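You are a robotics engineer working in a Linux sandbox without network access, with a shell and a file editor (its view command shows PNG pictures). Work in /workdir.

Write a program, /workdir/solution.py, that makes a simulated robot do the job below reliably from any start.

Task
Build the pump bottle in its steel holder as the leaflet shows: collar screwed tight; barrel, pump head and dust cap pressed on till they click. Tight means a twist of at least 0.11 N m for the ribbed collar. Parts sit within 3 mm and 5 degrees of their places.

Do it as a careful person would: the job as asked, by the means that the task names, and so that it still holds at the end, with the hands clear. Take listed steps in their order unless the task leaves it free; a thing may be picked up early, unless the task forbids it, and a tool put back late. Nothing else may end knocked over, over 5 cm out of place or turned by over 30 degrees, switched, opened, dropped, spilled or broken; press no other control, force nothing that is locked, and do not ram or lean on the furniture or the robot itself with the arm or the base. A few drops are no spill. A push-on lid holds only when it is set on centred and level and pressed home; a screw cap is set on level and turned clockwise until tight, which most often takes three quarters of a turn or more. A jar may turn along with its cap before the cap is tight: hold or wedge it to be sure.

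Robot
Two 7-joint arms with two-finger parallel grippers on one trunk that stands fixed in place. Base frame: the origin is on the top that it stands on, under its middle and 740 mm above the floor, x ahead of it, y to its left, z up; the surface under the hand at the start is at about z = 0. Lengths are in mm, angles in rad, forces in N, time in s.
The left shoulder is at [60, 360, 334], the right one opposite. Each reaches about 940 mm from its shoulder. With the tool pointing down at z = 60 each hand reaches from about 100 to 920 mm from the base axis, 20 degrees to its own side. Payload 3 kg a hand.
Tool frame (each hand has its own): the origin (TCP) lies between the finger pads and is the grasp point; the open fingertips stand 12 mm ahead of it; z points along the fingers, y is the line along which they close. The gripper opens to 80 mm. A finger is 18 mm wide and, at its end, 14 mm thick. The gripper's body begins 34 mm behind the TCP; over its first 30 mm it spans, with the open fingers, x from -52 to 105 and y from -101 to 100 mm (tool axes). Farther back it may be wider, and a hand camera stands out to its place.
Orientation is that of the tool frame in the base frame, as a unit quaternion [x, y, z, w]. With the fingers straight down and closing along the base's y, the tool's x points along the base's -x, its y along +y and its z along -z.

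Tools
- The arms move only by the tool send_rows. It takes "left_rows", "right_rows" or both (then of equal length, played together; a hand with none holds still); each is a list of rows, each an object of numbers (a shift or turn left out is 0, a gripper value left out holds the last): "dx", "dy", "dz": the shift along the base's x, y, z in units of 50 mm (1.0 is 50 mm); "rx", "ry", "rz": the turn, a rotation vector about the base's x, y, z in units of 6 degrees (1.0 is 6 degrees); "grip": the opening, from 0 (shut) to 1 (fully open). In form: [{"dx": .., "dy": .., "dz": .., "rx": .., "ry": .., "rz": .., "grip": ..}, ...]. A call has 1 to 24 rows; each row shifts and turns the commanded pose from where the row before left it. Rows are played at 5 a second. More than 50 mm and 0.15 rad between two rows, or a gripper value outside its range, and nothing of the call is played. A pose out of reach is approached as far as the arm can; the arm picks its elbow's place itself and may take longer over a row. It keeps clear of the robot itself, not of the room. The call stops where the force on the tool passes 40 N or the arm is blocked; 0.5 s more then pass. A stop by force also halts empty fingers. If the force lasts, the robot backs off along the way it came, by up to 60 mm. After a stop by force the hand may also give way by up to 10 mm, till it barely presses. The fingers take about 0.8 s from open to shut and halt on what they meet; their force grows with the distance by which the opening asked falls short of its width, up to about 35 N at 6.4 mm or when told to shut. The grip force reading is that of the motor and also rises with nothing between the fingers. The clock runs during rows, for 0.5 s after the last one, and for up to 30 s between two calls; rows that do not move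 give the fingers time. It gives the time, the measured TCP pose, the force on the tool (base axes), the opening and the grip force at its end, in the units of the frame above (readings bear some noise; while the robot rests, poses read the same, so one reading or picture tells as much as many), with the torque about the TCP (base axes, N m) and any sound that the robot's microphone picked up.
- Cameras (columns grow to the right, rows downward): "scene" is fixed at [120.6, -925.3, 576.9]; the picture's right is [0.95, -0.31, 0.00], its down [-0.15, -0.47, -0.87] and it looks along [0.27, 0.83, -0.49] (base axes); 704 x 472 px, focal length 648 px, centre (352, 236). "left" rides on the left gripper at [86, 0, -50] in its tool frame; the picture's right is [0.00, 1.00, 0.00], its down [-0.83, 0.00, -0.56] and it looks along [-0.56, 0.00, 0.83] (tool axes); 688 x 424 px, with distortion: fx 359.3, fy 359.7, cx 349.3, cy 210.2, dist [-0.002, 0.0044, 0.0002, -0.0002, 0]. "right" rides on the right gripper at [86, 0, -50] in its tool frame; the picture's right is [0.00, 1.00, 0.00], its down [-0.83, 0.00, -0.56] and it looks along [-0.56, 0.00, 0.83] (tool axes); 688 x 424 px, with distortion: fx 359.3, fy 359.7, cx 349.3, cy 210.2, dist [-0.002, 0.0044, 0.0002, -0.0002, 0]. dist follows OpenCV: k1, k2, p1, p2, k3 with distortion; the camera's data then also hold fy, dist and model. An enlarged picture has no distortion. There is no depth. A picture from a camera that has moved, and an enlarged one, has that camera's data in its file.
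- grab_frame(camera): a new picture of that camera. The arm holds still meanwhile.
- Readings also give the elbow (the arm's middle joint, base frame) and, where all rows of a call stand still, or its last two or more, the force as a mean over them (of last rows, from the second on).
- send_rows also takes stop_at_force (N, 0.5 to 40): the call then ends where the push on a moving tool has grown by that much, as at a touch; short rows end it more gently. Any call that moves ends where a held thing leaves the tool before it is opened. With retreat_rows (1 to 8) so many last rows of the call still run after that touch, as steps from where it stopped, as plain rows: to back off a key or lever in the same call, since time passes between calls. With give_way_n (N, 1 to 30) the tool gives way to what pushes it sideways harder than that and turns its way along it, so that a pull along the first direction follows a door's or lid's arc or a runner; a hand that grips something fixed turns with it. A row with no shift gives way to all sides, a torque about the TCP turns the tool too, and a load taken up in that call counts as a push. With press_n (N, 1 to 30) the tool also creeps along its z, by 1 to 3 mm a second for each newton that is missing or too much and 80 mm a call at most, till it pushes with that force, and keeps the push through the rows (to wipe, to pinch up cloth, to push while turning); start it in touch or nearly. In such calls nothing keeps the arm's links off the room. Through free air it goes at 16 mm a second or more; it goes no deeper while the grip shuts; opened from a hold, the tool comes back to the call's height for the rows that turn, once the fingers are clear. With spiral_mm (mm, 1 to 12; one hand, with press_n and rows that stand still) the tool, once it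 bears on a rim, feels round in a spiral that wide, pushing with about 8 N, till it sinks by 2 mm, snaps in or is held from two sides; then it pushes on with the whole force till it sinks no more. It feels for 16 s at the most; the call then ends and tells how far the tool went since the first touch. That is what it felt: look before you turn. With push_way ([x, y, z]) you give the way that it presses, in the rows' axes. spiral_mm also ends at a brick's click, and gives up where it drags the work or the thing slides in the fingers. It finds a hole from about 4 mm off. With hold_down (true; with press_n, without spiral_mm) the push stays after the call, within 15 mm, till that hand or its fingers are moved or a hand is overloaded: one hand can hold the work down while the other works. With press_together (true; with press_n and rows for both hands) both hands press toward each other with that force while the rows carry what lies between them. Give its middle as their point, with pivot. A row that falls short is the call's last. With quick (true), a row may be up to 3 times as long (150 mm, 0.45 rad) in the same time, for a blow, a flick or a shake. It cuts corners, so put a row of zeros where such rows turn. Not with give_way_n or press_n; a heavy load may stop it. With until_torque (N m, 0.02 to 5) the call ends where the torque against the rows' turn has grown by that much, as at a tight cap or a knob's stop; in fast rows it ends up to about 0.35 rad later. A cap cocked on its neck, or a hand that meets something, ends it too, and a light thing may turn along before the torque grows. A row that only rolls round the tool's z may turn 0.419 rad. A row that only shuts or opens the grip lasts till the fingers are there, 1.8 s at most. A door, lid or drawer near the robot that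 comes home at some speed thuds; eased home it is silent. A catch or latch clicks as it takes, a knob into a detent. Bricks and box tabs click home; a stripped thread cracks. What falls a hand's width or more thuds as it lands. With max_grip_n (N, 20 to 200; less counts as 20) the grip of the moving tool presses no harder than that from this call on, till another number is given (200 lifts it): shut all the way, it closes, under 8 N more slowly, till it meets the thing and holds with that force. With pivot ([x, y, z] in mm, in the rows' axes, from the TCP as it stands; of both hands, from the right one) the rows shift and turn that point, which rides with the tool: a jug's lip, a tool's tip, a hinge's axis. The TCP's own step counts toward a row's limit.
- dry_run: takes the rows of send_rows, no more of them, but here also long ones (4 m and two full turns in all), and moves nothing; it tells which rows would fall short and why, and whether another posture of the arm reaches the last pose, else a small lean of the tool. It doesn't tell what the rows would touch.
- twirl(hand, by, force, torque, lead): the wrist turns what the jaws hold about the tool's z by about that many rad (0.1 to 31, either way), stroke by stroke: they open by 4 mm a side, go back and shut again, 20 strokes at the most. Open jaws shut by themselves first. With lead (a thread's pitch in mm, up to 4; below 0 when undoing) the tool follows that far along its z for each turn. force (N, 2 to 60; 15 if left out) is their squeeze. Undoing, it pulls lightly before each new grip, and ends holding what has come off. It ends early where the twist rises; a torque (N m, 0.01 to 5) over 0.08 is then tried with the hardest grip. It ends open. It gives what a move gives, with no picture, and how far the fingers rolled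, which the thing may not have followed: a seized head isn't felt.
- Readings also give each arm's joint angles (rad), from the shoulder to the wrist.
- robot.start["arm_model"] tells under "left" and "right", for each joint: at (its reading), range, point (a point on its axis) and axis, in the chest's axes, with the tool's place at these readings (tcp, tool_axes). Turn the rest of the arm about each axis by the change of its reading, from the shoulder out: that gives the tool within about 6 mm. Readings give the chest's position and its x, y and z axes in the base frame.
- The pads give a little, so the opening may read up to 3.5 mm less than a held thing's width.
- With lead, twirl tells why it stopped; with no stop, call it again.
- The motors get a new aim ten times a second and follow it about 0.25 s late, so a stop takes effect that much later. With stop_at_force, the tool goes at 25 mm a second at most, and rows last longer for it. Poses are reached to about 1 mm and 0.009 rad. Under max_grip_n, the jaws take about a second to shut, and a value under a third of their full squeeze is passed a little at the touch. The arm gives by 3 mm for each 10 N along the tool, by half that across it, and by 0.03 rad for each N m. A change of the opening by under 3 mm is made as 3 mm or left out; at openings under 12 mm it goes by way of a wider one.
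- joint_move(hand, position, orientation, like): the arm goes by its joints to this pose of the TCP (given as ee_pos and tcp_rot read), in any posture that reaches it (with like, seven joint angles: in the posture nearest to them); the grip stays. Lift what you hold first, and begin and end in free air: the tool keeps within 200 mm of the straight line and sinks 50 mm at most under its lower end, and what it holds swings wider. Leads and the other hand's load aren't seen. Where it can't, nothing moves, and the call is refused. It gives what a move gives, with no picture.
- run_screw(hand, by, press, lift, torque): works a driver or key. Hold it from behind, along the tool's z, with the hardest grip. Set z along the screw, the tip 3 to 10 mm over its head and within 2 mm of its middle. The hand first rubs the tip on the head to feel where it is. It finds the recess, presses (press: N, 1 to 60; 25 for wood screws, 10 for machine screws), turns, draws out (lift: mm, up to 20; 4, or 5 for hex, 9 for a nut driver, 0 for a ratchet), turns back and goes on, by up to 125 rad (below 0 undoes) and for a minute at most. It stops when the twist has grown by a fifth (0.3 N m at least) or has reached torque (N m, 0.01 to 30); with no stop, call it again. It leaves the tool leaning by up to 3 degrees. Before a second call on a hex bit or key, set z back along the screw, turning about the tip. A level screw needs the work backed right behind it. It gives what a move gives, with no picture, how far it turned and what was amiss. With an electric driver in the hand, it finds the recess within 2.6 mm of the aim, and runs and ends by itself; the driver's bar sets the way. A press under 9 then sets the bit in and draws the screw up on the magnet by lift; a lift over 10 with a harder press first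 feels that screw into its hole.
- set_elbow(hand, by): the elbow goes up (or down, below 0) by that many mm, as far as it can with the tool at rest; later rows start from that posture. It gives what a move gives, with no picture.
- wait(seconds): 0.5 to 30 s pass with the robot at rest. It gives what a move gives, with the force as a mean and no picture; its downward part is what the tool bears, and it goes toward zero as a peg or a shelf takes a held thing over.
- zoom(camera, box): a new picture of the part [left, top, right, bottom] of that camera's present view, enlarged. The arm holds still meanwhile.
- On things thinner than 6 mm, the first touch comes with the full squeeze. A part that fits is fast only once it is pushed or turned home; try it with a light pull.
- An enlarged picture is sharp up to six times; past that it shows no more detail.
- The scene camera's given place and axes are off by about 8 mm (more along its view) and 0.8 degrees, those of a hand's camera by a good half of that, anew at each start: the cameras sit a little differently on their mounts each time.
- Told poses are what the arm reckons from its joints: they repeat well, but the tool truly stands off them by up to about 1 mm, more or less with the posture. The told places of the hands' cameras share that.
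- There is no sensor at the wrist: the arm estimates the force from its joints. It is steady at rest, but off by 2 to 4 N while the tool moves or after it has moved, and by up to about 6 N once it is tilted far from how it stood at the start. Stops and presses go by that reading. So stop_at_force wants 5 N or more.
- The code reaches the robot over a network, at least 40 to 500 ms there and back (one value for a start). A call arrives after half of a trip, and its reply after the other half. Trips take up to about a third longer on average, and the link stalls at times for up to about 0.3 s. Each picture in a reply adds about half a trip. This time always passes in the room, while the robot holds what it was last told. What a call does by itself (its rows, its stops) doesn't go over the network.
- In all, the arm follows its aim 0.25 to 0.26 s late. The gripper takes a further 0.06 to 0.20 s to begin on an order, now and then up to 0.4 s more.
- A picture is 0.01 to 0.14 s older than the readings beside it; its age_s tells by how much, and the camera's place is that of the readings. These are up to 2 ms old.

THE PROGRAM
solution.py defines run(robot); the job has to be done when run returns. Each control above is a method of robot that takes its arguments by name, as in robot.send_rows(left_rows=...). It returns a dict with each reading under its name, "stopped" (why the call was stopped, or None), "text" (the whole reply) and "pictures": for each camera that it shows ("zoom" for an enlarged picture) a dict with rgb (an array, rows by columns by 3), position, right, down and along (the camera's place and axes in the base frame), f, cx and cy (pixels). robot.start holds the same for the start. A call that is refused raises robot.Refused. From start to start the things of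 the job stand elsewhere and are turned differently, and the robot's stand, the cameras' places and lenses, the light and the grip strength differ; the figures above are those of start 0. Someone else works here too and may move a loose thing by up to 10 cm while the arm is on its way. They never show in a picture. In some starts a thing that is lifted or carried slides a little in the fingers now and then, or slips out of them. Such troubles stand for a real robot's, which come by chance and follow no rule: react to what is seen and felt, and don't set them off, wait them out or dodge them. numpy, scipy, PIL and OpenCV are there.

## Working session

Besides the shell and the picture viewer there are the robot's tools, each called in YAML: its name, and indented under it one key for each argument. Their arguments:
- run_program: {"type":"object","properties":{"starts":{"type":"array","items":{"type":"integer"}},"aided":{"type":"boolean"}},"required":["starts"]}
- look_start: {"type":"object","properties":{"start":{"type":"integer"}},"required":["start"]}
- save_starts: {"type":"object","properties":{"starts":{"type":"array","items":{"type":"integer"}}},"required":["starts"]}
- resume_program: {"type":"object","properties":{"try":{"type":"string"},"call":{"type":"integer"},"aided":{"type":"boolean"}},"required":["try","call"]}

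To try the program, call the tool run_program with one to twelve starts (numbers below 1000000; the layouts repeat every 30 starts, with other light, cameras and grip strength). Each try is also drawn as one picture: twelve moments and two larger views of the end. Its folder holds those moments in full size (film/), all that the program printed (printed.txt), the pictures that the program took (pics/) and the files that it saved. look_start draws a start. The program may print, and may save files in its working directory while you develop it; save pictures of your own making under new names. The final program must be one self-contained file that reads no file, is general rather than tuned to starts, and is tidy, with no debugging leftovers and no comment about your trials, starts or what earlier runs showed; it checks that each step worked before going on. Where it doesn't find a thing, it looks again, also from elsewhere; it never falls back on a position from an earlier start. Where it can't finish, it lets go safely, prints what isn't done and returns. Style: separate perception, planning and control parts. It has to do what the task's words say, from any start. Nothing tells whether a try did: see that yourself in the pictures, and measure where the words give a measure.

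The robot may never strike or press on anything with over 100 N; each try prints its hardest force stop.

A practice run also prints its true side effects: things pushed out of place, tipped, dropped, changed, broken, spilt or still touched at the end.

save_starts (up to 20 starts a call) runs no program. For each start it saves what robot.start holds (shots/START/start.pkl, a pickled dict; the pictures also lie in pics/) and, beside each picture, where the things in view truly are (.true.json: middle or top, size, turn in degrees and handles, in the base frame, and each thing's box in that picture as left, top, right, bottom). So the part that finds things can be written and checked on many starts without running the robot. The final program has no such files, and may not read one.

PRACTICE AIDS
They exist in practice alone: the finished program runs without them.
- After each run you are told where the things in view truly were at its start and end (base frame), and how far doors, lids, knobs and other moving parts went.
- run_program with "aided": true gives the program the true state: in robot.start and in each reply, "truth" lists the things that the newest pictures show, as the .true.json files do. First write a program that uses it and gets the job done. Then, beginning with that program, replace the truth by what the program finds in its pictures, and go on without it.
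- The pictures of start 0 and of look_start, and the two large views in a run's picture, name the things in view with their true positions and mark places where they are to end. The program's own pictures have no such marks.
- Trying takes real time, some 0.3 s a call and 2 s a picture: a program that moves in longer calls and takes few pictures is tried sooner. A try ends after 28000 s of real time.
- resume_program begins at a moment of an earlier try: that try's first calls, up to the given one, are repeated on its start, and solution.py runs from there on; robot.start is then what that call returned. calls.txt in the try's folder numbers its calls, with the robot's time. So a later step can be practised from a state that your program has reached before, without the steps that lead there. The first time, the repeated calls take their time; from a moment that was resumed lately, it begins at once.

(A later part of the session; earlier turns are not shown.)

```bash
cd /workdir && sed -n 420,520p src/10_perception.py && sed -n 1,400p src/20_planning.py
```

```text
def learn_grey(view):
    """The colour cast of a camera, from a view that mostly shows the grey table."""
    tint, seen = view.sample(view.raw_tint, table_grid(6.0))
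    tint = tint[seen]
    grey = np.median(tint, 0)
    for reach in (0.15, 0.08, 0.05, 0.03):
        cool = tint[np.linalg.norm(tint - grey, axis=1) < reach]
        grey = np.median(cool, 0) if len(cool) else grey
    return grey


def learn_grey_from_wood(views):
    """The colour cast of a camera, from views that mostly show the board."""
    grid = table_grid(4.0)
    grid = grid[views[0].board.outside(grid) < -5]
    samples = [view.sample(view.raw_tint, grid) for view in views]
    return np.median(np.vstack([tint[seen] for tint, seen in samples]), 0) - WOOD


def find_board(views, step=2.0):
    grid = table_grid(step)
    votes, count = np.zeros((2,) + grid.shape[:2])
    for view in views:
        tint, seen = view.sample(view.tint, grid)
        votes += seen & (np.linalg.norm(tint - WOOD, axis=-1) < 0.09)
        count += seen
    wood = cv2.morphologyEx((votes > 0.6 * count).astype(np.uint8), cv2.MORPH_OPEN, np.ones((7, 7)))
    found, labels, stats, _ = cv2.connectedComponentsWithStats(wood)
    if found < 2 or stats[1:, cv2.CC_STAT_AREA].max() * step ** 2 < 200 ** 2:
        return None
    points = grid[labels == 1 + stats[1:, cv2.CC_STAT_AREA].argmax()][:, :2]
    middle, size, angle = cv2.minAreaRect(points.astype(np.float32))
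    length = heading(angle if size[0] > size[1] else angle + 90)
    return Board(np.r_[middle, BOARD_TOP], length * np.sign(length[1] + 1e-9),
                 np.array([max(size), min(size)]) / 2 + step / 2)


def find_leaflet(points, board):
    """Fits a leaning plane to the raised feature points beside the board."""
    points = points[(points[:, 2] > 15) & (board.outside(points) > 0)]
    if len(points) < 30:
        return None
    a, b, c = points[np.random.default_rng(0).integers(len(points), size=(3, 300))]
    normals = unit(np.cross(b - a, c - a))
    on = np.abs(points @ normals.T - (a * normals).sum(1)) < 3
    leaning = (np.abs(normals[:, 2]) > 0.2) & (np.abs(normals[:, 2]) < 0.85)
    face = points[on[:, (on.sum(0) * leaning).argmax()]]
    if len(face) < 25 or not leaning.any():
        return None
    middle = face.mean(0)
    normal = np.linalg.svd(face - middle, full_matrices=False)[2][2]
    normal = normal * np.sign(normal[2])
    across = unit(np.cross(UP, normal))
    slope = np.cross(normal, across)
    low, high = np.percentile((face - middle) @ across, (0.3, 99.7))
    foot = middle + across * (low + high) / 2 - slope * middle[2] / slope[2]
    return Leaflet(foot, normal, (high - low) / 2 + 55)


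def possible_spots(views, board, leaflet, holder=None):
    """Spots where a part may be: all of the board, and the table where it does not look bare."""
    grid = table_grid(4.0).reshape(-1, 3)
    grid[:, 2] = board.levels(grid, 0.0, holder)[1]
    if leaflet is not None:
        grid = grid[leaflet.distance(grid + 12 * UP) > 0]
    probes = grid + 8 * UP
    odd, count = np.zeros((2, len(grid)))
    for view in views:
        tint, seen = view.sample(view.tint, probes)
        busy, _ = view.sample(cv2.blur(view.edges[0].astype(np.float32), (25, 25)), probes)
        odd += seen & ((np.linalg.norm(tint, axis=1) > 0.045) | (busy > 0.02))
        count += seen
    return grid[((odd > 0.6 * count) | (board.outside(grid) < 0)) & (count >= min(2, len(views)))]


def overlap(a, b):
    """Whether two poses claim the same room."""
    return any(one.distance(other.at(np.linspace(0.15, 0.85, 8)[:, None] * other.kind.height)).min()
               < 0.3 * other.kind.footing for one, other in ((a, b), (b, a)))


def find_candidates(finder, views, spots, levels, known, least_colour):
    """The poses that a part may have on the spots, clear of the known parts, the likeliest first."""
    kind, found = finder.kind, []
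    for thing in known:
        spots = spots[thing.distance(spots + 8 * UP) > 0]
    postures = [([UP], kind.height), ([-UP], kind.height),
                ([heading(angle) for angle in range(0, 360, 20)], kind.girth)]
    for axes, height in postures if kind in STEPS else postures[:1]:
        colour = finder.colour_score(views, spots, np.tile(height / kind.height * UP, (len(spots), 1)))
        likely = np.argsort(-colour)[:min((colour > least_colour).sum(), 1500)]
        if len(likely):
            found += finder.search(views, spots[likely], axes, levels)
    found = [thing for thing in found
             if thing.score > 0.06 and not any(overlap(thing, other) for other in known)]
    return sorted(found, key=lambda thing: -thing.score * (1.25 if thing.lean < 10 else 1.0))


# ======================================================================================
# Planning
# ======================================================================================

CAMERA_PLACE = np.array([86.0, 0.0, -50.0])
CAMERA_AXES = np.array([[0.0, 1.0, 0.0], [-0.8274, 0.0, -0.5615], [-0.5615, 0.0, 0.8274]])
FULL_OPENING = 80.0
FINGERTIP = 12.0
LEAFLET_DEPTH = 220.0       # with its stand
CEILING = 820.0             # a lamp hangs over the table
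HOLDING_OPENING = 64.0      # of the hand that comes to hold the barrel
STROKE = 10.0               # degrees by which the collar is turned at a time while it is held


@dataclass
class Pose:
    """A pose of a hand. Tilt 0 points the fingers straight down and 90 levels them, camera on
    top; roll then leans the hand over one finger; yaw turns the whole about the vertical."""
    position: np.ndarray
    yaw: float
    tilt: float = 0.0
    roll: float = 0.0

    @cached_property
    def axes(self):
        turn = Rotation.from_euler("ZXY", (self.yaw, self.roll, self.tilt), degrees=True)
        return turn.as_matrix() * (-1, 1, -1)

    @classmethod
    def of(cls, position, axes):
        yaw, roll, tilt = Rotation.from_matrix(axes * (-1, 1, -1)).as_euler("ZXY", degrees=True)
        return cls(np.asarray(position, float), yaw, tilt, roll)

    @classmethod
    def looking_at(cls, point, yaw, tilt, distance):
        pose = cls(point, yaw, tilt)
        return pose.moved(-pose.axes @ (distance * CAMERA_AXES[2] + CAMERA_PLACE))

    def place(self, local):
        return self.position + local @ self.axes.T

    def moved(self, shift):
        return replace(self, position=self.position + shift)

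    def at_height(self, z):
        return self.moved((z - self.position[2]) * UP)

    def turned(self, angle):
        return replace(self, yaw=self.yaw + angle)

    def angle_to(self, other):
        return np.degrees(Rotation.from_matrix(other.axes @ self.axes.T).magnitude())

    def toward(self, other, step, angle):
        """Even steps of at most `step` mm and `angle` degrees that end at the other pose."""
        shift = other.position - self.position
        angles = np.array([self.yaw, self.tilt, self.roll])
        turn = np.array([other.yaw, other.tilt, other.roll]) - angles
        count = int(max(np.linalg.norm(shift) / step, np.linalg.norm(turn) / angle) + 0.999) or 1
        return [Pose(self.position + s * shift, *(angles + s * turn))
                for s in np.arange(1, count + 1) / count]


class Load(Thing):
    """A held part, in the axes of the tool."""

    @classmethod
    def of(cls, thing, pose):
        return cls(thing.kind, (thing.base - pose.position) @ pose.axes, thing.axis @ pose.axes)

    def thing(self, pose):
        return Thing(self.kind, pose.place(self.base), pose.axes @ self.axis)

    def carrier(self, base, yaw, lean=0.0):
        """The hand's pose that brings the part's base to a point, leaning by the given angle."""
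        pose = Pose(base, yaw, lean + np.degrees(np.arctan2(self.axis[0], -self.axis[2])))
        return pose.moved(-pose.axes @ self.base)


def box_skin(x, y, z, step):
    """Points on the faces of a box."""
    grid = np.stack(np.meshgrid(*(np.linspace(a, b, int(np.ceil(abs(b - a) / step)) + 1)
                                  for a, b in (x, y, z))), -1).reshape(-1, 3)
    return grid[((grid == grid.min(0)) | (grid == grid.max(0))).any(1)]


def with_margin(points, margin):
    return np.c_[points, np.full(len(points), margin)]


class Hand:
    """The gripper's shape: points in tool axes, each with the room (mm) it wants around it."""
    BODY = np.vstack([
        with_margin(box_skin((-19, 19), (-102, 102), (-45, -34), 9), 2),     # palm
        with_margin(box_skin((-26, 26), (-102, 102), (-104, -45), 11), 3),
        with_margin(box_skin((-53, -26), (-17, 17), (-80, -43), 9), 2),      # plug
        with_margin(box_skin((73, 96), (-22, 22), (-70, -50), 9), 2),        # camera
        with_margin(box_skin((80, 108), (-22, 22), (-85, -62), 9), 2),
        with_margin(box_skin((26, 80), (-10, 10), (-98, -72), 11), 3),
        with_margin(box_skin((-44, 44), (-100, 90), (-155, -106), 16), 6),   # flange
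        with_margin(box_skin((-42, 42), (-42, 42), (-290, -155), 22), 12)])
    PAD = box_skin((-10, 10), (0, 14), (-6, FINGERTIP), 5)
    SHANK = np.vstack([box_skin((-10.5, 10.5), (5, 20), (-18, -6), 7),
                       box_skin((-10.5, 10.5), (8, 28), (-34, -18), 7)])

    # The same roughly, as balls (middle and radius); the first two belong to the wrist.
    BALLS = np.array([(0, 0, -265, 55), (0, 0, -200, 55), (0, -45, -130, 58), (0, 40, -130, 58),
                      (0, -68, -70, 50), (0, 0, -70, 55), (0, 68, -70, 50), (86, 0, -68, 32),
                      (0, -32, -10, 30), (0, 32, -10, 30)], float)

    @classmethod
    def skin(cls, opening):
        finger = np.vstack([cls.PAD, cls.SHANK]) + opening / 2 * Y
        return np.vstack([with_margin(np.vstack([finger, finger * (1, -1, 1)]), 0), cls.BODY])

    @classmethod
    def finger_hulls(cls, opening):
        return [(part + opening / 2 * Y) * (1.1, side, 1.1)
                for part in (cls.PAD, cls.SHANK) for side in (-1, 1)]


class Chain:
    """The joints of one arm."""

    def __init__(self, model, chest, chest_axes):
        self.home, self.limits = np.array(model["at"]), np.array(model["range"])
        self.points = chest + np.array(model["point"]) @ chest_axes
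        self.axes = unit(np.array(model["axis"]) @ chest_axes)
        self.tcp = chest + np.array(model["tcp"]) @ chest_axes
        self.tool = (np.array(model["tool_axes"]) @ chest_axes).T
        self.shoulder = self.points[0]
        self.plain = np.array([self.home[0], 0.2, 0.0, 2.1, 0.0, 0.9, self.limits[6].mean()])
        tcp, tool, _, axes = self.forward(self.plain[None])
        self.ahead, self.senses = bearing(tcp[0] - self.shoulder), np.sign(axes[0, :, 2])
        self.plain_yaw = Pose.of(tcp[0], tool[0]).yaw

    def swing_to(self, pose):
        """How far the plain posture must be turned at the shoulder to face a pose."""
        return wrap(bearing(pose.place(-200 * UP) - self.shoulder) - self.ahead)

    def easy_yaw(self, pose):
        """The yaw at which the wrist is in the middle of its range at a pose's place."""
        return self.plain_yaw + self.swing_to(pose)

    def unwound(self, pose, last_joint=None):
        """The same pose, with a yaw that counts the wrist's turns from the middle of its range:
        for the given angle of the last joint, or else for one that is within that range."""
        yaw = self.easy_yaw(pose)
        if last_joint is not None:
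            yaw += self.senses[6] * np.degrees(last_joint - self.plain[6])
        return replace(pose, yaw=yaw + wrap(pose.yaw - yaw))

    def forward(self, angles):
        """For many postures: the tool's place and axes, and each joint's point and axis."""
        turn, shift = np.tile(np.eye(3), (len(angles), 1, 1)), np.zeros((len(angles), 3))
        points, axes = [], []
        for point, axis, angle in zip(self.points, self.axes, (angles - self.home).T):
            points.append(turn @ point + shift)
            axes.append(turn @ axis)
            turn = turn @ Rotation.from_rotvec(angle[:, None] * axis).as_matrix()
            shift = points[-1] - turn @ point
        return turn @ self.tcp + shift, turn @ self.tool, np.stack(points, 1), np.stack(axes, 1)

    def seeds(self, poses):
        """Plain postures, elbow up, that are turned toward the poses."""
        angles = np.tile(self.plain, (len(poses), 1))
        for row, pose in zip(angles, poses):
            swing = self.swing_to(pose)
            row[0] += self.senses[0] * np.radians(swing)
            row[6] += self.senses[6] * np.radians(wrap(pose.yaw - swing - self.plain_yaw))
        return angles

    def solve(self, poses, angles=None, spare=0.12):
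        """Postures for the poses, `spare` rad clear of the joints' ends, and which ones exist."""
        low, high = self.limits[:, 0] + spare, self.limits[:, 1] - spare
        high[3], low[3] = self.limits[3, 1] - 0.04, 0.6
        angles = np.clip(self.seeds(poses) if angles is None else angles, low, high)
        places, turns = np.array([p.position for p in poses]), np.array([p.axes for p in poses])
        free = np.ones(angles.shape)
        for _ in range(40):
            tcp, tool, points, axes = self.forward(angles)
            error = np.c_[(places - tcp) / 300,
                          Rotation.from_matrix(turns @ tool.transpose(0, 2, 1)).as_rotvec()]
            done = np.abs(error).max(1) < 2e-3
            if done.all():
                break
            slopes = np.concatenate([np.cross(axes, tcp[:, None] - points) / 300, axes], -1)
            free[:] = 1
            for _ in range(2):
                used = slopes * free[..., None]
                gram = used.transpose(0, 2, 1) @ used + 2e-3 * np.eye(6)
                step = (used @ np.linalg.solve(gram, error[..., None]))[..., 0]
                free *= ~(((angles <= low) & (step < 0)) | ((angles >= high) & (step > 0)))
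            step /= np.maximum(np.abs(step).max(1, keepdims=True) / 0.35, 1)
            angles = np.clip(angles + step, low, high)
        return angles, done

    def skin(self, angles):
        """Balls (middle and radius) that cover forearm and wrist in each posture."""
        _, _, points, axes = self.forward(angles)
        elbow, wrist, across = points[:, 3], points[:, 5], axes[:, 5]
        balls = [(elbow + s * (wrist - elbow), 70 if s < 0.6 else 60) for s in (0.2, 0.4, 0.6, 0.8, 1)]
        balls += [(wrist + s * (elbow - wrist) + 85 * across, 50) for s in (0, 0.15, 0.3)]
        return np.stack([with_margin(*ball) for ball in balls], 1)

    def body(self, angles, hand=Hand.BALLS):
        """Balls that cover the whole arm in each posture; the first four sit on the shoulder."""
        tcp, tool, points, axes = self.forward(angles)
        shoulder, elbow = points[:, 1], points[:, 3]
        upper = [(shoulder + aside * axes[:, 1], 65) for aside in (-75, 75)]
        upper += [(shoulder + s * (elbow - shoulder), 70) for s in (0.4, 0.7)]
        upper += [(elbow + aside * axes[:, 3], 65) for aside in (-55, 55)]
        placed = [(tcp + tool @ ball[:3], ball[3]) for ball in hand]
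        upper, placed = (np.stack([with_margin(*ball) for ball in balls], 1) for balls in (upper, placed))
        return np.concatenate([upper, self.skin(angles), placed], 1)

    def pose(self, angles):
        tcp, tool, _, _ = self.forward(angles[None])
        return Pose.of(tcp[0], tool[0])


@dataclass
class World:
    """What is known about the table, and how much room it leaves."""
    columns: list                                   # the robot's feet and trunk: (top, radius)
    board: Board = field(default_factory=lambda: Board(np.zeros(3), Y, np.full(2, np.inf)))
    leaflet: Leaflet = None
    things: dict = field(default_factory=dict)      # by kind
    mounted: tuple = ()                             # the kinds that are on the bottle
    reached: tuple = ()                             # the kinds that have ever been brought there

    @property
    def stack(self):
        return [self.things[kind] for kind in (HOLDER,) + self.mounted]

    @property
    def skyline(self):
        """How high over the board the loose parts reach, any of which may have been moved."""
        return max([PUMP.height] + [thing.skin()[:, 2].max() - BOARD_TOP for kind, thing in self.things.items()
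                                    if kind not in self.mounted])

    def seated(self, kind, loose=False):
        """Where a part belongs; `loose`: where it stands before it is pressed or screwed."""
        stack = self.stack
        below = stack[min(STEPS.index(kind), len(stack) - 1)]
        return Thing(kind, np.r_[below.base[:2], stack[0].base[2] + kind.seat + loose * kind.rest])

    def seat_gap(self, thing):
        """How far a part stands over its seat; infinite if it is not upright on the bottle."""
        offset = thing.base - self.seated(thing.kind).base
        on = thing.lean < 5 and np.hypot(*offset[:2]) < 6 and -2 < offset[2] < thing.kind.rest + 2.5
        return offset[2] if on else np.inf

    def mount(self, top):
        """Notes that a part is the topmost one on the bottle, with all earlier ones under it."""
        under = STEPS[:STEPS.index(top.kind)]
        for kind in under[len(self.mounted):]:
            self.things[kind] = Thing(kind, top.base + (kind.seat - top.kind.seat) * UP)
        self.things[top.kind], self.mounted = top, under + (top.kind,)
        for thing in self.stack[:-1]:
            thing.base = np.r_[top.base[:2], thing.base[2]]

    def headroom(self, skin):
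        """The least height of a skin's points over the table and the board."""
        beside = self.board.outside(skin[..., :3])
        over = np.hypot(np.maximum(beside, 0), np.maximum(skin[..., 2] - BOARD_TOP, 0))
        over += np.minimum(np.maximum(beside, skin[..., 2] - BOARD_TOP), 0)
        return (np.minimum(over, skin[..., 2]) - skin[..., 3]).min(-1)

    def wall_gap(self, points):
        """How far the points are in front of the wall that the leaflet stands against."""
        away = np.cross(self.board.length, UP)
        edge = self.leaflet.foot @ away if self.leaflet else self.board.middle @ away + self.board.half[1]
        return edge + LEAFLET_DEPTH - points @ away

    def leeway(self, skin):
        """The least distance from a skin's points to the room and to the robot's fixed parts."""
        gaps = [np.maximum(np.linalg.norm(skin[..., :2] - top[:2], axis=-1) - radius, skin[..., 2] - top[2])
                for top, radius in self.columns]
        return (np.min(gaps + [self.wall_gap(skin[..., :3]), CEILING - skin[..., 2]], 0) - skin[..., 3]).min(-1)

    def room(self, skin, without=(), robot=True):
        """The least distance from a skin's points to what stands on the table."""
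        points = skin[..., :3]
        low, high = points.reshape(-1, 3).min(0) - 160, points.reshape(-1, 3).max(0) + 160
        gaps = [thing.distance(points) for kind, thing in self.things.items()
                if kind not in without and ((thing.base > low) & (thing.base < high)).all()]
        gaps.append(self.leaflet.distance(points) - 2 if self.leaflet else np.full(points.shape[:-1], np.inf))
        room = (np.min(gaps, 0) - skin[..., 3]).min(-1)
        return np.minimum(room, self.leeway(skin)) if robot else room

    def air(self, skin, without=()):
        """The least distance to the things, and to all that may be on the bottle unseen."""
        gaps = [self.seated(kind, loose=True).distance(skin[..., :3]) - skin[..., 3]
                for kind in self.reached if kind not in without]
        return np.min([self.room(skin, without, robot=False)] + [gap.min(-1) for gap in gaps], 0)


def posed(skin, poses):
    return np.stack([np.c_[pose.place(skin[:, :3]), skin[:, 3]] for pose in poses])


def gap_between(balls, others):
    distance = np.linalg.norm(balls[..., :, None, :3] - others[..., None, :, :3], axis=-1)
    return (distance - balls[..., :, None, 3] - others[..., None, :, 3]).min((-1, -2))


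def between_postures(corners, step):
    """Postures at most `step` rad apart that lead from the first of the corners through the others."""
    return np.vstack([np.linspace(a, b, int(np.abs(b - a).max() / step) + 2)[1:]
                      for a, b in zip(corners, corners[1:])])


@dataclass
class Grasp:
    pose: Pose
    opening: float
    merit: float


class Planner:
    """Chooses poses and paths for one arm that are within its reach and clear of the world."""

    def __init__(self, world, chain):
        self.world, self.chain = world, chain

    def strain(self, poses):
        """How awkward each pose is for the elbow; infinite if the arm cannot take it with its
        wrist and forearm clear."""
        if not poses:
            return np.zeros(0)
        angles, found = self.chain.solve(poses)
        links, elbow = self.chain.skin(angles), angles[:, 3]
        found &= (elbow > 0.85) & (self.world.room(links) > 0) & (self.world.headroom(links) > 0)
        return np.where(found, 20 * np.maximum(1.3 - elbow, 0) + 50 * np.maximum(elbow - 2.7, 0), np.inf)

    def reachable(self, poses):
        return np.isfinite(self.strain(poses))

    def at_ease(self, pose):
        """The pose moved toward or away from the shoulder to where the hand turns freely."""
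        offset = (pose.position - self.chain.shoulder) * (1, 1, 0)
        distance = np.linalg.norm(offset)
        return pose.moved((np.clip(distance, 350, 500) - distance) * unit(offset))

    def turn(self, start, goal):
        """By how many degrees the hand has to turn, given how far the wrist goes."""
        return self.chain.unwound(goal).yaw - start.yaw

    def routes(self, start, goal, opening, load=None, low=False):
        """Ways to a goal: up, across and down. The hand turns on the straight way across, or else
        between two places where it is at ease. Unless `low`, it crosses higher than any loose part."""
        world, skin, without = self.world, Hand.skin(opening), ()
        if load is not None:
            skin, without = np.vstack([skin, with_margin(load.skin(), 0)]), (load.kind,)
        leeway = min(world.leeway(posed(skin, [start, goal])).min(), 15) - 2

        def lowest(end, eased, heights):
            for z in heights:
                a, b = (pose.at_height(max(z, pose.position[2])) for pose in (start, end))
                way = [a, self.at_ease(a), self.at_ease(b), b] if eased else [a, b]
                swept = posed(skin, [a] + [pose for p, q in zip(way, way[1:]) for pose in p.toward(q, 20, 10)])
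                if (world.headroom(swept).min() > (10 if low else world.skyline + 10)
                        and world.leeway(swept).min() > leeway and world.air(swept, without).min() > 14):
                    return z, way + [end]
            return np.inf, None

        if not self.reachable([goal])[0]:
            return
        turn, heights = self.turn(start, goal), np.arange(min(start.position[2], goal.position[2]), 480, 20)
        uneasy = any(level_distance(self.at_ease(pose).position, pose.position) > 20 for pose in (start, goal))
        for turn in (turn, turn - np.copysign(360, turn))[:1 + (abs(turn) > 150)]:
            end, tried = replace(goal, yaw=start.yaw + turn), {}
            for eased in (False, True) * 2 if uneasy else (False,) * 2:
                z, way = lowest(end, eased, heights[heights > tried.get(eased, -np.inf)])
                tried[eased] = z + 90
                if way is not None and self.chain.solve(way[1:])[1].all() and (
                        z <= start.position[2] or self.chain.solve(way[:1])[1].all()):
                    yield way

    def joint_paths(self, angles, posture, others, load=None):
        """Ways by the joints to a posture, straight or through a third one, that keep the arm
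        clear of the room and of the balls `others`; the shortest first."""
        world, chain, hand, without = self.world, self.chain, Hand.BALLS, ()
        if load is not None:
            hand, without = np.vstack([hand, with_margin(load.skin()[::4], 5)]), (load.kind,)

        def gaps(postures):
            body = chain.body(postures, hand)
            limbs, fist = body[:, 6:], body[:, -len(hand):]
            spread = np.linalg.norm((body[..., :3] - chain.shoulder)[..., :2], axis=-1) + body[..., 3]
            return np.c_[world.headroom(limbs) - world.skyline, world.air(limbs, without), world.leeway(limbs),
                         gap_between(body, others), gap_between(fist, body[:, :4]), 760 - spread.max(1)]

        random, mixes = np.random.default_rng(0), (0, 0.5, 1)
        vias = angles + random.choice(mixes, (200, 7)) * (posture - angles)
        vias += random.normal(size=vias.shape) * (0.3, 0.4, 0.3, 0.4, 0.2, 0.5, 0.2)
        vias = np.clip(vias, chain.limits[:, 0] + 0.15, chain.limits[:, 1] - 0.15)
```

```bash
cd /workdir && sed -n 400,700p src/20_planning.py
```

```text
        vias = np.clip(vias, chain.limits[:, 0] + 0.15, chain.limits[:, 1] - 0.15)
        lengths = np.linalg.norm(vias - angles, axis=1) + np.linalg.norm(vias - posture, axis=1)
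        least = np.minimum(gaps(np.array([angles, posture])).min(0) - 4, 25)
        for corners in [[angles, posture]] + [[angles, via, posture] for via in vias[np.argsort(lengths)]]:
            if (gaps(between_postures(corners, 0.08)) > least).all():
                yield between_postures(corners, 0.8)

    def viewpoints(self, point, start, opening, earlier=(), subject=()):
        """Poses from which the camera sees a point well, from another side than `earlier` ones."""
        poses = [Pose.looking_at(point, start.yaw + turn, tilt, distance)
                 for turn in range(-180, 180, 30) for tilt in (0, -15, 20, 35)
                 for distance in (175, 225, 290, 370)]
        cost = np.array([np.linalg.norm(pose.position - start.position) / 8
                         + np.linalg.norm(pose.position - point) / 4
                         + abs(self.turn(start, pose)) / 6 + abs(pose.tilt) / 2 for pose in poses])
        sights = np.array([pose.place(CAMERA_PLACE) - point for pose in poses])
        for pose in earlier:
            cost += 4 * np.maximum(42 - angle_between(sights, pose.place(CAMERA_PLACE) - point), 0)
        rays = point + unit(sights)[:, None] * np.arange(20, 170, 12)[:, None]
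        for kind, thing in self.world.things.items():
            if kind not in subject:
                cost += 6 * np.clip(15 - thing.distance(rays).min(1), 0, 25)
        cost += 4 * self.strain(poses)
        world, skin = self.world, Hand.skin(opening)
        for k in np.argsort(cost)[:np.isfinite(cost).sum()]:
            there = posed(skin, [poses[k]])[0]
            if min(world.air(there), world.leeway(there)) > 18 and world.headroom(there) > world.skyline + 12:
                yield poses[k]

    def clearance(self, pose, opening, thing):
        """The room that a hand has on its way straight down to a part that it is to hold."""
        swept = posed(Hand.skin(opening), [pose.moved(rise * UP) for rise in (0, 10, 24, 45, 80)])
        if self.world.headroom(swept[0]) < 1.8 or thing.distance(swept[:3, :, :3]).min() < 1.8:
            return -1.0
        return self.world.room(swept, (thing.kind,)).min()

    def rate(self, poses, thing):
        """The grasps that are possible at the poses, with as wide an opening as there is room for."""
        grasps = []
        strains = np.maximum(self.strain(poses), self.strain([pose.moved(130 * UP) for pose in poses]))
        for pose, strain in zip(poses, strains):
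            for play in (7.0, 4.5, 2.5) if np.isfinite(strain) else ():
                opening = thing.kind.girth + 2 * play
                room = self.clearance(pose, opening, thing)
                if room > min(play, 4.0) - 1.5:
                    grasps.append(Grasp(pose, opening, min(room, 12.0) + 2 * play - strain))
                    break
        return grasps

    def top_grasps(self, thing, start, shunned=None):
        """Grasps straight from above for an upright part, the best first. Given a `shunned` yaw,
        only those that close across it."""
        yaws = [yaw for yaw in start.yaw + np.arange(-180, 180, 10)
                if shunned is None or abs((yaw - shunned) % 180 - 90) < 16]
        grasps = self.rate([Pose(thing.at(thing.kind.hold), yaw) for yaw in yaws], thing)
        return sorted(grasps, key=lambda g: abs(self.turn(start, g.pose)) / 40 - g.merit)

    def slanted_grasps(self, thing, start):
        """Grasps for a part that leans, lies or stands out of the way, each with the lean that
        the part has in that hand's upright plane."""
        kind = thing.kind
        if 8 < thing.lean < 172:
            sides = [(bearing(thing.axis), thing.lean), (bearing(thing.axis) + 180, -thing.lean)]
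        else:
            sides = [(start.yaw + turn, sign * 180 * (thing.lean > 90))
                     for turn in range(-180, 180, 20) for sign in ((1, -1) if thing.lean > 90 else (1,))]
        step, rolls = (5 if len(sides) == 2 else 10), (0,)
        if abs(thing.lean - 90) < 8:
            rolls = (0, -10, 10, -18, 18)
        poses, leans = [], {}
        for (yaw, lean), tilt, roll in product(sides, range(-40, 61, step), rolls):
            pose = Pose(thing.at(kind.waist), yaw, tilt, roll)
            for back in (0, 2, 4, 6, 8, 10):
                drawn = pose.moved(-back * pose.axes[:, 2])
                skin = posed(Hand.skin(kind.girth + 9), [drawn])
                if self.world.headroom(skin)[0] > 2.5 and thing.distance(skin[0, :, :3]).min() > 2.5:
                    poses.append(drawn)
                    leans[id(drawn)] = lean
                    break
        return [(grasp, leans[id(grasp.pose)]) for grasp in self.rate(poses, thing)]

    def free_spots(self, kind, near):
        """Places on the board where a part may be put down, the best first."""
        world = self.world
        spots = table_grid(20.0).reshape(-1, 3)
        spots = spots[world.board.outside(spots) < -kind.radius - 20]
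        room = world.room(with_margin(spots + 10 * UP, kind.radius)[:, None], (kind,))
        reach = np.linalg.norm((spots - self.chain.shoulder)[:, :2], axis=1)
        holder = np.linalg.norm(spots - world.things[HOLDER].base, axis=1)
        merit = (np.minimum(room, 60) + np.minimum(holder, 140) / 3 - np.linalg.norm(spots - near, axis=1) / 30
                 - np.maximum(np.abs(reach - 550) - 130, 0))
        chosen = []
        for k in np.argsort(-merit):
            if room[k] > 18 and all(level_distance(spots[k], spot) > 45 for spot in chosen):
                chosen.append(spots[k])
        return chosen[:8]

    def landings(self, load, spots, start, lean=0.0):
        """Poses that put a held part down on one of the spots with the given lean."""
        kind = load.kind
        for spot in spots:
            poses = []
            for turn in range(-180, 180, 20):
                pose = load.carrier(spot, start.yaw + turn, lean)
                thing = load.thing(pose)
                lowest = thing.base[2] - kind.depth(thing.axis)
                poses.append(pose.moved(np.r_[(spot - thing.middle)[:2], spot[2] - lowest]))
            poses.sort(key=lambda pose: abs(self.turn(start, pose)))
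            for pose, within in zip(poses, self.reachable(poses)):
                if within and self.clearance(pose, kind.girth + 12, load.thing(pose)) > 8:
                    yield pose

    def transfers(self, thing, start, spots, righting=True):
        """Ways to bring a part to a free spot, as a grasp and the lean to put it down with.
        With `righting` it is stood up; one that is upside down is laid on its side first."""
        kind, options = thing.kind, []
        slack = 0.5 * np.degrees(np.arctan2(kind.footing, kind.height / 2))
        for grasp, lean in self.slanted_grasps(thing, start):
            load = Load.of(thing, grasp.pose)
            goal = np.copysign(90, lean) * (abs(lean) > 135) if righting else lean
            for left in np.arange(0, slack + 0.1, 4.0) * np.sign(lean):
                pose = load.carrier(np.zeros(3), 0.0, goal + left)
                floor = -kind.depth(load.thing(pose).axis)
                skin = posed(Hand.skin(kind.girth + 12), [pose])[0]
                if (skin[:, 2] - skin[:, 3]).min() - floor > 2.5 and abs(pose.tilt) < 66:
                    cost = (abs(left) + max(abs(pose.tilt), abs(grasp.pose.tilt)) / 5
                            + abs(grasp.pose.roll) / 2 - grasp.merit)
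                    options.append((cost, grasp, load, goal + left))
                    break
        tried = []
        for _, grasp, load, lean in sorted(options, key=lambda option: option[0]):
            if len(tried) < 16 and all(grasp.pose.angle_to(pose) > 2 * len(tried) + 4 for pose in tried):
                tried.append(grasp.pose)
                if next(self.landings(load, spots, grasp.pose, lean), None) is not None:
                    yield grasp, lean

    def can_right(self, thing, spots):
        return next(self.transfers(thing, Pose(thing.base, 0.0), spots), None) is not None

    def bottle_yaws(self, load, goal, start):
        """The yaws at which the hand has room to bring its load onto the bottle, nearest first."""
        poses = sorted((load.carrier(goal, start.yaw + turn) for turn in range(-180, 180, 30)),
                       key=lambda pose: abs(self.turn(start, pose)))
        rooms = self.world.room(posed(Hand.skin(load.kind.girth + 14), poses),
                                (HOLDER,) + self.world.mounted)
        return [pose.yaw for pose, good in zip(poses, self.reachable(poses) & (rooms > 6)) if good]

    def widest_arc(self, point, opening):
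        """The least and the greatest yaw of the longest turn that the hand has room for on the bottle."""
        yaws = self.chain.easy_yaw(Pose(point, 0.0)) + np.arange(-140, 141, 5)
        rooms = self.world.room(posed(Hand.skin(opening), [Pose(point, yaw) for yaw in yaws]),
                                (HOLDER,) + self.world.mounted)
        free = np.flatnonzero(rooms > min(rooms.max() - 6, 9))
        return yaws[max(np.split(free, np.flatnonzero(np.diff(free) > 1) + 1), key=len)[[0, -1]]]

    def lookouts(self, start, height):
        """Poses high over the table that are near to where the hand is, the nearest first."""
        above = start.at_height(max(height, start.position[2]))
        poses = [above] + [replace(above.moved(distance * heading(angle)), tilt=0.0, roll=0.0)
                           for distance in (80, 180) for angle in range(0, 360, 45)]
        return [above] + [pose for pose, within in zip(poses[1:], self.reachable(poses[1:])) if within]

    def parking(self):
        """Where the hand waits, high up and turned away from the board."""
        angle = 0.0 if self.chain.shoulder[1] > 0 else -125.0
        return Pose(self.chain.shoulder + (370 if angle == 0 else 480) * heading(angle), angle).at_height(420.0)

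    def postures(self, way):
        """Postures, plain and twisted, that can follow a way: for each the room that it leaves
        and its angles at both ends."""
        world, limits = self.world, self.chain.limits
        spread = np.array([0.9, 0.7, 1.2, 0.5, 2.7, 1.5, 3.0])
        angles = self.chain.seeds(way[:1]) + spread * np.random.default_rng(0).uniform(-1, 1, (60, 7))
        angles = np.vstack([self.chain.seeds(way[:1]), angles])
        merit, first = np.full(len(angles), 20.0), None
        for pose in way:
            before = angles
            angles, found = self.chain.solve([pose] * len(angles), angles)
            if first is None:
                first = angles
            else:
                found &= np.abs(angles - before).max(1) < 0.7
            links = self.chain.skin(angles)
            spare = np.minimum(angles - limits[:, 0], limits[:, 1] - angles) + 0.15 * np.eye(7)[3]
            gap = np.minimum(world.room(links), world.headroom(links) + 5)
            merit = np.minimum(merit, np.where(found, np.minimum(gap, 60 * spare.min(1)), -1))
            merit, first, angles = (values[merit > 2] for values in (merit, first, angles))
            if not len(merit):
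                return []
        merit -= 8 * np.abs(angles[:, 2]) + np.abs(angles[:, 4])
        distinct = []
        for k in np.argsort(-merit):
            if all(np.abs(first[k] - first[other]).max() > 0.3 for other in distinct):
                distinct.append(k)
        return [(merit[k], first[k], angles[k]) for k in distinct]

    def stances(self, side, way, checked, room, shares):
        """The stances for a way, given all the poses that must be in reach on it, the room that
        the hand has, and the shares of the way at which the other arm is near."""
        stances = []
        for merit, near, far in self.postures(checked):
            body = self.chain.body(near + np.outer(shares, far - near))
            links, fist = (balls.reshape(-1, 4) for balls in np.split(body, [2 - len(Hand.BALLS)], axis=1))
            stances.append(Stance(side, way, far, merit + min(room, 15), links, fist))
        return stances


def side_holds(world):
    """Ways out from the grasps round the barrel, each with the room that it leaves."""
    for yaw, (tilt, height) in product(range(-180, 180, 15), ((-70, 57), (88, 45), (70, 28))):
        outward = heading(yaw) * np.sign(tilt)
        pose = Pose(world.things[BARREL].at(height) + 6 * outward, yaw, tilt)
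        back = pose.moved(10 * outward + 25 * UP)
        way = [pose] + [back.moved(rise * UP) for rise in (0, 70, 140, 210, 280)]
        swept = posed(Hand.skin(HOLDING_OPENING), way)
        room = min(world.room(swept, world.mounted).min(), world.room(posed(Hand.BODY, way)).min() + 3)
        if room > 4 and world.headroom(swept).min() > 2:
            yield way, room


def collar_grasps(world, tilts):
    """Ways out from the grasps on the collar, each with the room that it leaves and the points
    that the hand sweeps in a stroke."""
    for yaw, tilt in product(np.arange(-180, 180, 15) + STROKE / 2, tilts):
        pose = Pose(world.things[COLLAR].at(COLLAR.hold + 3), yaw, tilt)
        way = [pose.moved(rise * UP - back * pose.axes[:, 2]) for back, rise in ((0, 0), (25, 0), (80, 0), (140, 20))]
        skin = Hand.skin(COLLAR.girth + 14)[::2]
        hand = posed(skin, [pose.turned(-STROKE * share) for share in (1, 0.5, 0)]).reshape(-1, 4)
        room = min(world.room(hand, world.mounted), world.room(posed(skin, way), world.mounted).min())
        if room > 4:
            yield way, room, hand


def choose_carriers(planners, thing, spots):
    """Which arms can bring a part to a free spot, and whether upright; the best way first."""
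    for righting in (True, False):
        options = []
        for side, planner in planners.items():
            for grasp, _ in islice(planner.transfers(thing, Pose(thing.base, 0.0), spots, righting), 1):
                awkward = abs(grasp.pose.tilt) / 3 * (thing.lean < 45) + abs(grasp.pose.roll) / 3
                options.append((awkward + 3 * (side != "left") - grasp.merit, side))
        yield from ((side, righting) for _, side in sorted(options))


@dataclass
class Stance:
    """How one arm comes to the bottle: a way from the grasp outward, its posture out there, and
    the balls that cover the arm (`links`) and the hand (`fist`) where the other arm is near."""
    side: str
    way: list
    posture: np.ndarray
    merit: float
    links: np.ndarray
    fist: np.ndarray

    def gap_to(self, other):
        return min(gap_between(self.links, np.vstack([other.links, other.fist])), gap_between(self.fist, other.links))


def plan_tightening(planners):
    """Pairs of stances in which one arm holds the barrel while the other turns the collar by
    a stroke: the roomiest with the turning hand upright, then with it slanted."""
    world = planners["left"].world
    holds = [(cKDTree(posed(Hand.skin(HOLDING_OPENING), way[:1])[0, :, :3]),
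              {side: planner.stances(side, way, way, room, [0])[:10] for side, planner in planners.items()})
             for way, room in side_holds(world)]
    for tilts, least in (((0,), 6), ((-65, -45, 45, 65), 3)):
        turns = [(hand, {side: planner.stances(side, way, [way[0].turned(-STROKE)] + way, room, [0, 0.5, 1])[:3]
                         for side, planner in planners.items()})
                 for way, room, hand in collar_grasps(world, tilts)]
        plans = []
        for tree, holders in holds:
            options = []
            for hand, turners in turns:
                pairs = [pair for one, other in permutations(planners) for pair in product(holders[one], turners[other])]
                gap = (tree.query(hand[:, :3], distance_upper_bound=40)[0] - hand[:, 3]).min() if pairs else 0
                for holder, turner in pairs if gap > least else ():
                    arms = holder.gap_to(turner)
                    merit = holder.merit + turner.merit + min(gap, 13) + min(arms, 45) / 3
                    if arms > 20:
                        options.append((merit + 3 * (turner.side == "left"), holder, turner))
            plans += sorted(options, key=lambda option: -option[0])[:1]
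        yield from (plan[1:] for plan in sorted(plans, key=lambda plan: -plan[0])[:3])
```

```bash
cd /workdir && sed -n 1,390p src/30_control.py
```

```text
# ======================================================================================
# Control
# ======================================================================================

STILL = {"dz": 0.0}
TCP = np.zeros(3)
SEATED = 2.0                # mm by which a part that is in place may seem to stand too high
SIDES = ("left", "right")


class Setback(Exception):
    """A move or a check went wrong; after a new look the step can be tried again."""


class NoWay(Setback):
    """None of the poses that would do can be reached."""


class Refusal(Setback):
    """The robot would not take a call."""


class Link:
    """The robot, and its newest readings."""

    def __init__(self, robot):
        self.robot, self.readings = robot, dict(robot.start)

    def call(self, name, **arguments):
        try:
            reply = getattr(self.robot, name)(**arguments)
        except self.robot.Refused as refusal:
            raise Refusal(f"{name} was refused: {refusal}") from refusal
        if "clock" in reply:
            self.readings.update(reply)
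        return reply


class Arm:
    """One arm with its hand and its camera."""

    def __init__(self, link, side, planner):
        self.link, self.side, self.planner = link, side, planner
        self.lens, self.mount, self.calibrated = link.readings["pictures"][side], Mount(), False
        self.load, self.other = None, None

    def read(self, name):
        return np.array(self.link.readings[f"{self.side}_{name}"], float)

    @property
    def pose(self):
        pose = Pose.of(self.read("ee_pos"), Rotation.from_quat(self.read("tcp_rot")).as_matrix())
        return self.planner.chain.unwound(pose, self.angles[6])

    @property
    def angles(self):
        return self.read("joint angles")

    @property
    def opening(self):
        return float(self.read("opening"))

    def rows(self, way, step, angle):
        """Rows that lead from where the hand is through the poses of a way."""
        rows, here = [], self.pose
        here = replace(here, yaw=way[0].yaw + wrap(here.yaw - way[0].yaw))
        for goal in way:
            for pose in here.toward(goal, step, angle):
                turn = Rotation.from_matrix(pose.axes @ here.axes.T).as_rotvec(degrees=True)
                values = np.r_[(pose.position - here.position) / 50, turn / 6].tolist()
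                rows.append(dict(zip(("dx", "dy", "dz", "rx", "ry", "rz"), values)))
                here = pose
        return rows

    def play(self, rows, **options):
        """Plays rows until they end or something stops them, and gives the last reply."""
        for first in range(0, len(rows), 24):
            reply = self.link.call("send_rows", **{f"{self.side}_rows": rows[first:first + 24]}, **options)
            if reply["stopped"]:
                break
        self.check_grip(reply)
        return reply

    def check_grip(self, reply):
        if self.load is not None and (self.opening < self.load.kind.least_width - 5
                                      or "left the tool" in (reply["stopped"] or "")):
            kind, self.load = self.load.kind, None
            raise Setback(f"the {kind.name} has left the fingers")

    def can_follow(self, way):
        for step in (60, 100, 200):
            rows = self.rows(way, step, step / 4)
            if len(rows) <= 24:
                return "every row is in reach" in self.link.call("dry_run", **{f"{self.side}_rows": rows})["text"]
        return False

    def free_turn(self, angle):
        """How much of a turn about the vertical the arm can make."""
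        return next((part for part in np.linspace(angle, 0, 8, endpoint=False)
                     if self.can_follow([self.pose, self.pose.turned(part)])), 0.0)

    def move(self, *way, step=40.0):
        """Goes through free air."""
        for way in (way, way[-1:]):
            stopped = self.play(self.rows(way, step, 8.0))["stopped"]
            short = np.linalg.norm(self.pose.position - way[-1].position)
            if stopped and "near" not in stopped:
                raise Setback(f"the {self.side} hand met something: {stopped}")
            if short < 5 and self.pose.angle_to(way[-1]) < 4:
                return
            if stopped or short > 25:
                break
        raise NoWay(f"the {self.side} hand did not get through")

    def rise(self, height):
        self.move(self.pose.moved(height * UP), step=20)

    def shift(self, way, step, **options):
        count = int(np.linalg.norm(way) / step) + 1
        return self.play([dict(zip(("dx", "dy", "dz"), (way / 50 / count).tolist()))] * count, **options)

    def line_up(self, target, within, point=TCP):
        """Lowers a point of the tool to a target. The arm's sideways error is taken out on the
        last millimetres, while the joints keep moving and do not stick."""
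        for _ in range(4):
            for height in (12, 8, 4, 0):
                self.shift(target + height * UP - self.pose.place(point), 12 if height == 12 else 3)
                if height < 8 and level_distance(self.pose.place(point), target) < within:
                    return

    def travel(self, goal, onward=(), low=False):
        """Goes to a pose, from which the poses `onward` must be in reach too, by a free route.
        Tells whether there was one."""
        for second_go in (False, True):
            hindered = False
            for lifted, *across, end in self.planner.routes(self.pose, goal, self.opening, self.load, low):
                hindered = True
                if self.can_follow([lifted, *across, end] + [pose.turned(end.yaw - goal.yaw) for pose in onward]):
                    with suppress(NoWay):
                        if lifted.position[2] > self.pose.position[2] + 3:
                            self.move(lifted, step=25)
                        self.move(lifted, *across, step=40 if self.load is None else 30)
                        if end.position[2] < across[-1].position[2] - 1:
                            self.move(end, step=18)
                        return True
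                    break
            if second_go or not hindered or not self.straighten():
                return False

    def travel_to_any(self, poses, limit=12):
        for pose in islice(poses, limit):
            if self.travel(pose):
                return pose
        raise NoWay(f"the {self.side} hand finds no way")

    def by_joints(self, pose, posture):
        """Goes by the joints to a pose, in the given posture. Tells whether there was a way."""
        chain = self.planner.chain
        others = self.other.planner.chain.body(self.other.angles[None])[0]
        for tried in range(4):
            path = next(islice(self.planner.joint_paths(self.angles, posture, others, self.load), tried, None), None)
            if path is None:
                break
            with suppress(Refusal):
                for angles, end in zip(path, [chain.pose(angles) for angles in path[:-1]] + [pose]):
                    reply = self.link.call("joint_move", hand=self.side, position=end.position.tolist(),
                                           orientation=Rotation.from_matrix(end.axes).as_quat().tolist(),
                                           like=angles.tolist())
                    self.check_grip(reply)
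                    if reply["stopped"]:
                        raise Setback(f"the {self.side} arm met something: {reply['stopped']}")
                return True
        return False

    def straighten(self):
        """Undoes the twist that the arm has taken on, near where the hand is. Tells whether it did."""
        here, chain = self.pose, self.planner.chain
        inward = np.sign(chain.easy_yaw(here) - here.yaw)
        poses = [here.moved(rise * UP).turned(inward * turn) for rise in (0, 60, 140) for turn in (0, 60)]
        for pose, posture, found in zip(poses, *chain.solve(poses)):
            if found:
                if np.abs(posture - self.angles).max() < 0.4:
                    break
                if self.planner.world.air(chain.body(posture[None]))[0] > 5 and self.by_joints(pose, posture):
                    return True
        return False

    def swing(self, pose, posture=None):
        """Goes up, and then by the joints to a pose high over the table."""
        if self.pose.position[2] < 300:
            with suppress(NoWay):
                self.travel_to_any(self.planner.lookouts(self.pose, 320), limit=17)
        if not self.by_joints(pose, self.planner.chain.solve([pose])[0][0] if posture is None else posture):
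            raise NoWay(f"the {self.side} arm finds no way round")

    def park(self):
        pose = self.planner.parking()
        if np.linalg.norm(self.pose.position - pose.position) > 20:
            self.swing(pose)

    def feel(self, way, step=2.0, force=7.0):
        """Moves slowly until it touches something, and tells how much of the way is left."""
        goal = self.pose.position + way
        for _ in range(3):
            before = self.pose.position
            stopped = self.shift(way, step, stop_at_force=force)["stopped"]
            way = unit(way) * ((goal - self.pose.position) @ unit(way))
            if not stopped or np.linalg.norm(self.pose.position - before) < 4:
                return np.linalg.norm(way) * bool(stopped)
        return np.linalg.norm(way)

    def feel_down(self, point, floor, **options):
        """Lowers a point of the tool until something is touched or the point is 4 mm under the
        floor, and tells how high over the floor it then is."""
        self.feel((floor - 4 - self.pose.place(point)[2]) * UP, **options)
        return self.pose.place(point)[2] - floor

    def press(self, force, rows=6, **options):
        return self.play([STILL] * rows, press_n=force, **options)

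    def grip(self, opening):
        if opening == 0 or abs(opening - self.opening) > 1:
            self.play([{"grip": min(opening / FULL_OPENING, 1.0)}])

    def release(self, opening):
        self.load = None
        self.grip(opening)

    def view(self, picture):
        pose = self.pose
        hidden = [pose.place(hull) for hull in Hand.finger_hulls(self.opening)]
        return View(picture, self.mount, hidden, self.planner.world.board)

    def picture(self):
        return self.view(self.link.call("grab_frame", camera=self.side)["pictures"][self.side])

    def close_up(self, point, reach):
        """An enlarged picture of what lies within `reach` of a point."""
        lens = self.lens
        size = np.array(lens["rgb"].shape[1::-1])
        local = CAMERA_AXES @ ((point - self.pose.position) @ self.pose.axes - CAMERA_PLACE)
        half = size / size[1] * np.clip(lens["f"] * (reach + 6) / local[2], size[1] / 12, size[1] / 2)
        middle = np.clip(lens["f"] * local[:2] / local[2] + (lens["cx"], lens["cy"]), half, size - half)
        box = np.round(np.r_[middle - half, middle + half]).astype(int).tolist()
        return self.view(self.link.call("zoom", camera=self.side, box=box)["pictures"]["zoom"])


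class Watch:
    """Keeps the world up to date by looking."""
    # From where the board is surveyed: offset along it, yaw, tilt and distance.
    VANTAGES = ((150, 0, 15, 400), (-130, 0, 15, 400), (-150, -80, 0, 400), (80, -90, 30, 400),
                (150, -170, 15, 430), (-110, -150, 10, 430))
    # The order in which parts are told apart: the most distinct first.
    ORDER = (FOOT, PISTON, COLLAR, HEAD, RING, PUMP, BARREL, CAP)

    def __init__(self, world, arms):
        self.world, self.arms = world, arms
        self.finders = {kind: Finder(kind) for kind in (HOLDER, RING) + STEPS}
        self.candidates = {}

    def find_board(self, arm):
        for y, yaw in ((-170, 0), (-420, -30), (100, 20)):
            arm.swing(Pose(np.array([330.0, y, 480.0]), yaw, 25))
            view = arm.picture()
            if not arm.calibrated:
                arm.mount.grey = learn_grey(view)
            board = find_board([view])
            if board is not None:
                return view, board
        raise Setback("the board is not to be seen")

    def survey(self, thorough=False):
        """Finds the board, the leaflet, the holder and the loose parts, and gives the views."""
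        world, arm = self.world, self.arms["left"]
        self.arms["right"].park()
        arm.release(FULL_OPENING)
        view, board = self.find_board(arm)
        world.board, views = world.board if arm.calibrated else board, [view]
        for along, yaw, tilt, distance in self.VANTAGES:
            aim = board.middle + along * (1.5 if thorough else 1.0) * board.length
            pose = Pose.looking_at(aim, yaw + 20 * thorough, tilt, distance + 40 * thorough)
            inward = unit((arm.planner.chain.shoulder - aim) * (1, 1, 0))
            with suppress(NoWay):
                arm.travel_to_any(pose.moved(back * inward) for back in (0, 40, 80, 130))
                views.append(arm.picture())
        if not arm.calibrated:
            points = calibrate(arm.mount, views)
            world.board = find_board(views) or board
            world.leaflet = find_leaflet(points, world.board)
        for view in views:
            view.board = world.board
        self.find_holder(views)
        self.find_parts(views, thorough)
        self.arms["right"].park()
        if not arm.calibrated:
            self.calibrate(arm, views)
        return views

    def find_holder(self, views):
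        world = self.world
        spots = possible_spots(views, world.board, world.leaflet)
        found = find_candidates(self.finders[HOLDER], views, spots, world.board.levels, [], 0.2)
        if not found or found[0].score < 0.15:
            raise Setback("the holder is not to be seen")
        base = np.r_[found[0].base[:2], world.board.levels(found[0].base, 0.0)[0]]
        if HOLDER not in world.things:
            world.things[HOLDER] = Thing(HOLDER, base)
        shift = base - world.things[HOLDER].base
        if np.linalg.norm(shift) > 4:
            for thing in world.stack:
                thing.base = thing.base + shift

    def find_parts(self, views, thorough):
        world, holder = self.world, self.world.things[HOLDER]
        spots = possible_spots(views, world.board, world.leaflet, holder)
        known, levels = world.stack, partial(world.board.levels, holder=holder)
        for kind in (kind for kind in self.ORDER if kind not in world.mounted):
            found = find_candidates(self.finders[kind], views, spots, levels, known, 0.12 if thorough else 0.3)
            self.candidates[kind] = found
            world.things.pop(kind, None)
            if found:
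                world.things[kind] = found[0]
                known += [found[0]] if found[0].score > kind.least_score else []

    def inspect_bottle(self):
        """Finds out which is the topmost part on the bottle."""
        world = self.world
        for kind in reversed(world.reached):
            elsewhere = world.things.get(kind)
            if elsewhere is None or elsewhere.score < 1.3 * kind.least_score or world.seat_gap(elsewhere) < 9:
                if self.seat_gap(kind) < np.inf:
                    return
        world.mounted = ()

    def seat_gap(self, kind):
        """Looks how far a part stands over its seat; infinite if it is not seen on the bottle."""
        guess = self.world.seated(kind)
        seen = self.examine(self.arms["left"], replace(guess, base=guess.at(kind.rest / 3)), least_colour=-1)
        gap = np.inf if seen is None else self.world.seat_gap(seen)
        if gap < np.inf:
            self.world.mount(seen)
        return gap

    def close_ups(self, arm, thing, count):
        """Enlarged pictures of a part from different sides."""
        poses, views = [], []
        for _ in range(count):
            poses.append(arm.travel_to_any(arm.planner.viewpoints(
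                thing.middle, arm.pose, arm.opening, poses, (thing.kind,))))
            views.append(arm.close_up(thing.middle, np.hypot(thing.kind.height / 2, thing.kind.radius) + 4))
        return views

    def calibrate(self, arm, earlier=()):
        holder = self.world.things[HOLDER]
        views = self.close_ups(arm, holder, 4)
        arm.mount.grey = learn_grey_from_wood(views)
        holder = calibrate_on(arm.mount, list(earlier) + views, self.finders[HOLDER], holder)
        arm.calibrated = True
        if not self.world.reached and arm.side == "left":
            self.world.things[HOLDER] = holder

    def examine(self, arm, thing, least_colour=0.15):
        """The part's pose from close by, or None if it is not about where it was thought to be."""
        kind, finder = thing.kind, self.finders[thing.kind]
        views = self.close_ups(arm, thing, 2)
        starts = [thing]
        if thing.lean > 45:
            starts.append(Thing(kind, thing.at(kind.height), -thing.axis))
        seen = max((finder.tumble(views, start, 3.0, 0.2 if start.lean > 10 else 0.08) for start in starts), key=lambda t: t.score)
        if seen.lean < 5:
            seen = finder.refine(views, Thing(kind, seen.middle - kind.height / 2 * UP), np.eye(3))
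            ground = self.world.board.levels(seen.base, 0.0)[0]
            if abs(seen.base[2] - ground) < 2.0:
                seen = finder.slide(views, Thing(kind, np.r_[seen.base[:2], ground]), 1.0)
        colour = finder.colour_score(views, seen.base[None], seen.axis[None])[0]
        self.note("examine", thing, seen, colour)
        return seen if seen.score > kind.least_score and colour > least_colour else None

    def note(self, *things):
        pass

    def locate(self, arm, kind):
        """Looks at the places where a loose part may be until it is found."""
        guesses = [self.world.things[kind]] if kind in self.world.things else []
        for guess in guesses + self.candidates.pop(kind, [])[1:3]:
            seen = self.examine(arm, guess)
            if seen is not None:
                self.world.things[kind] = seen
```

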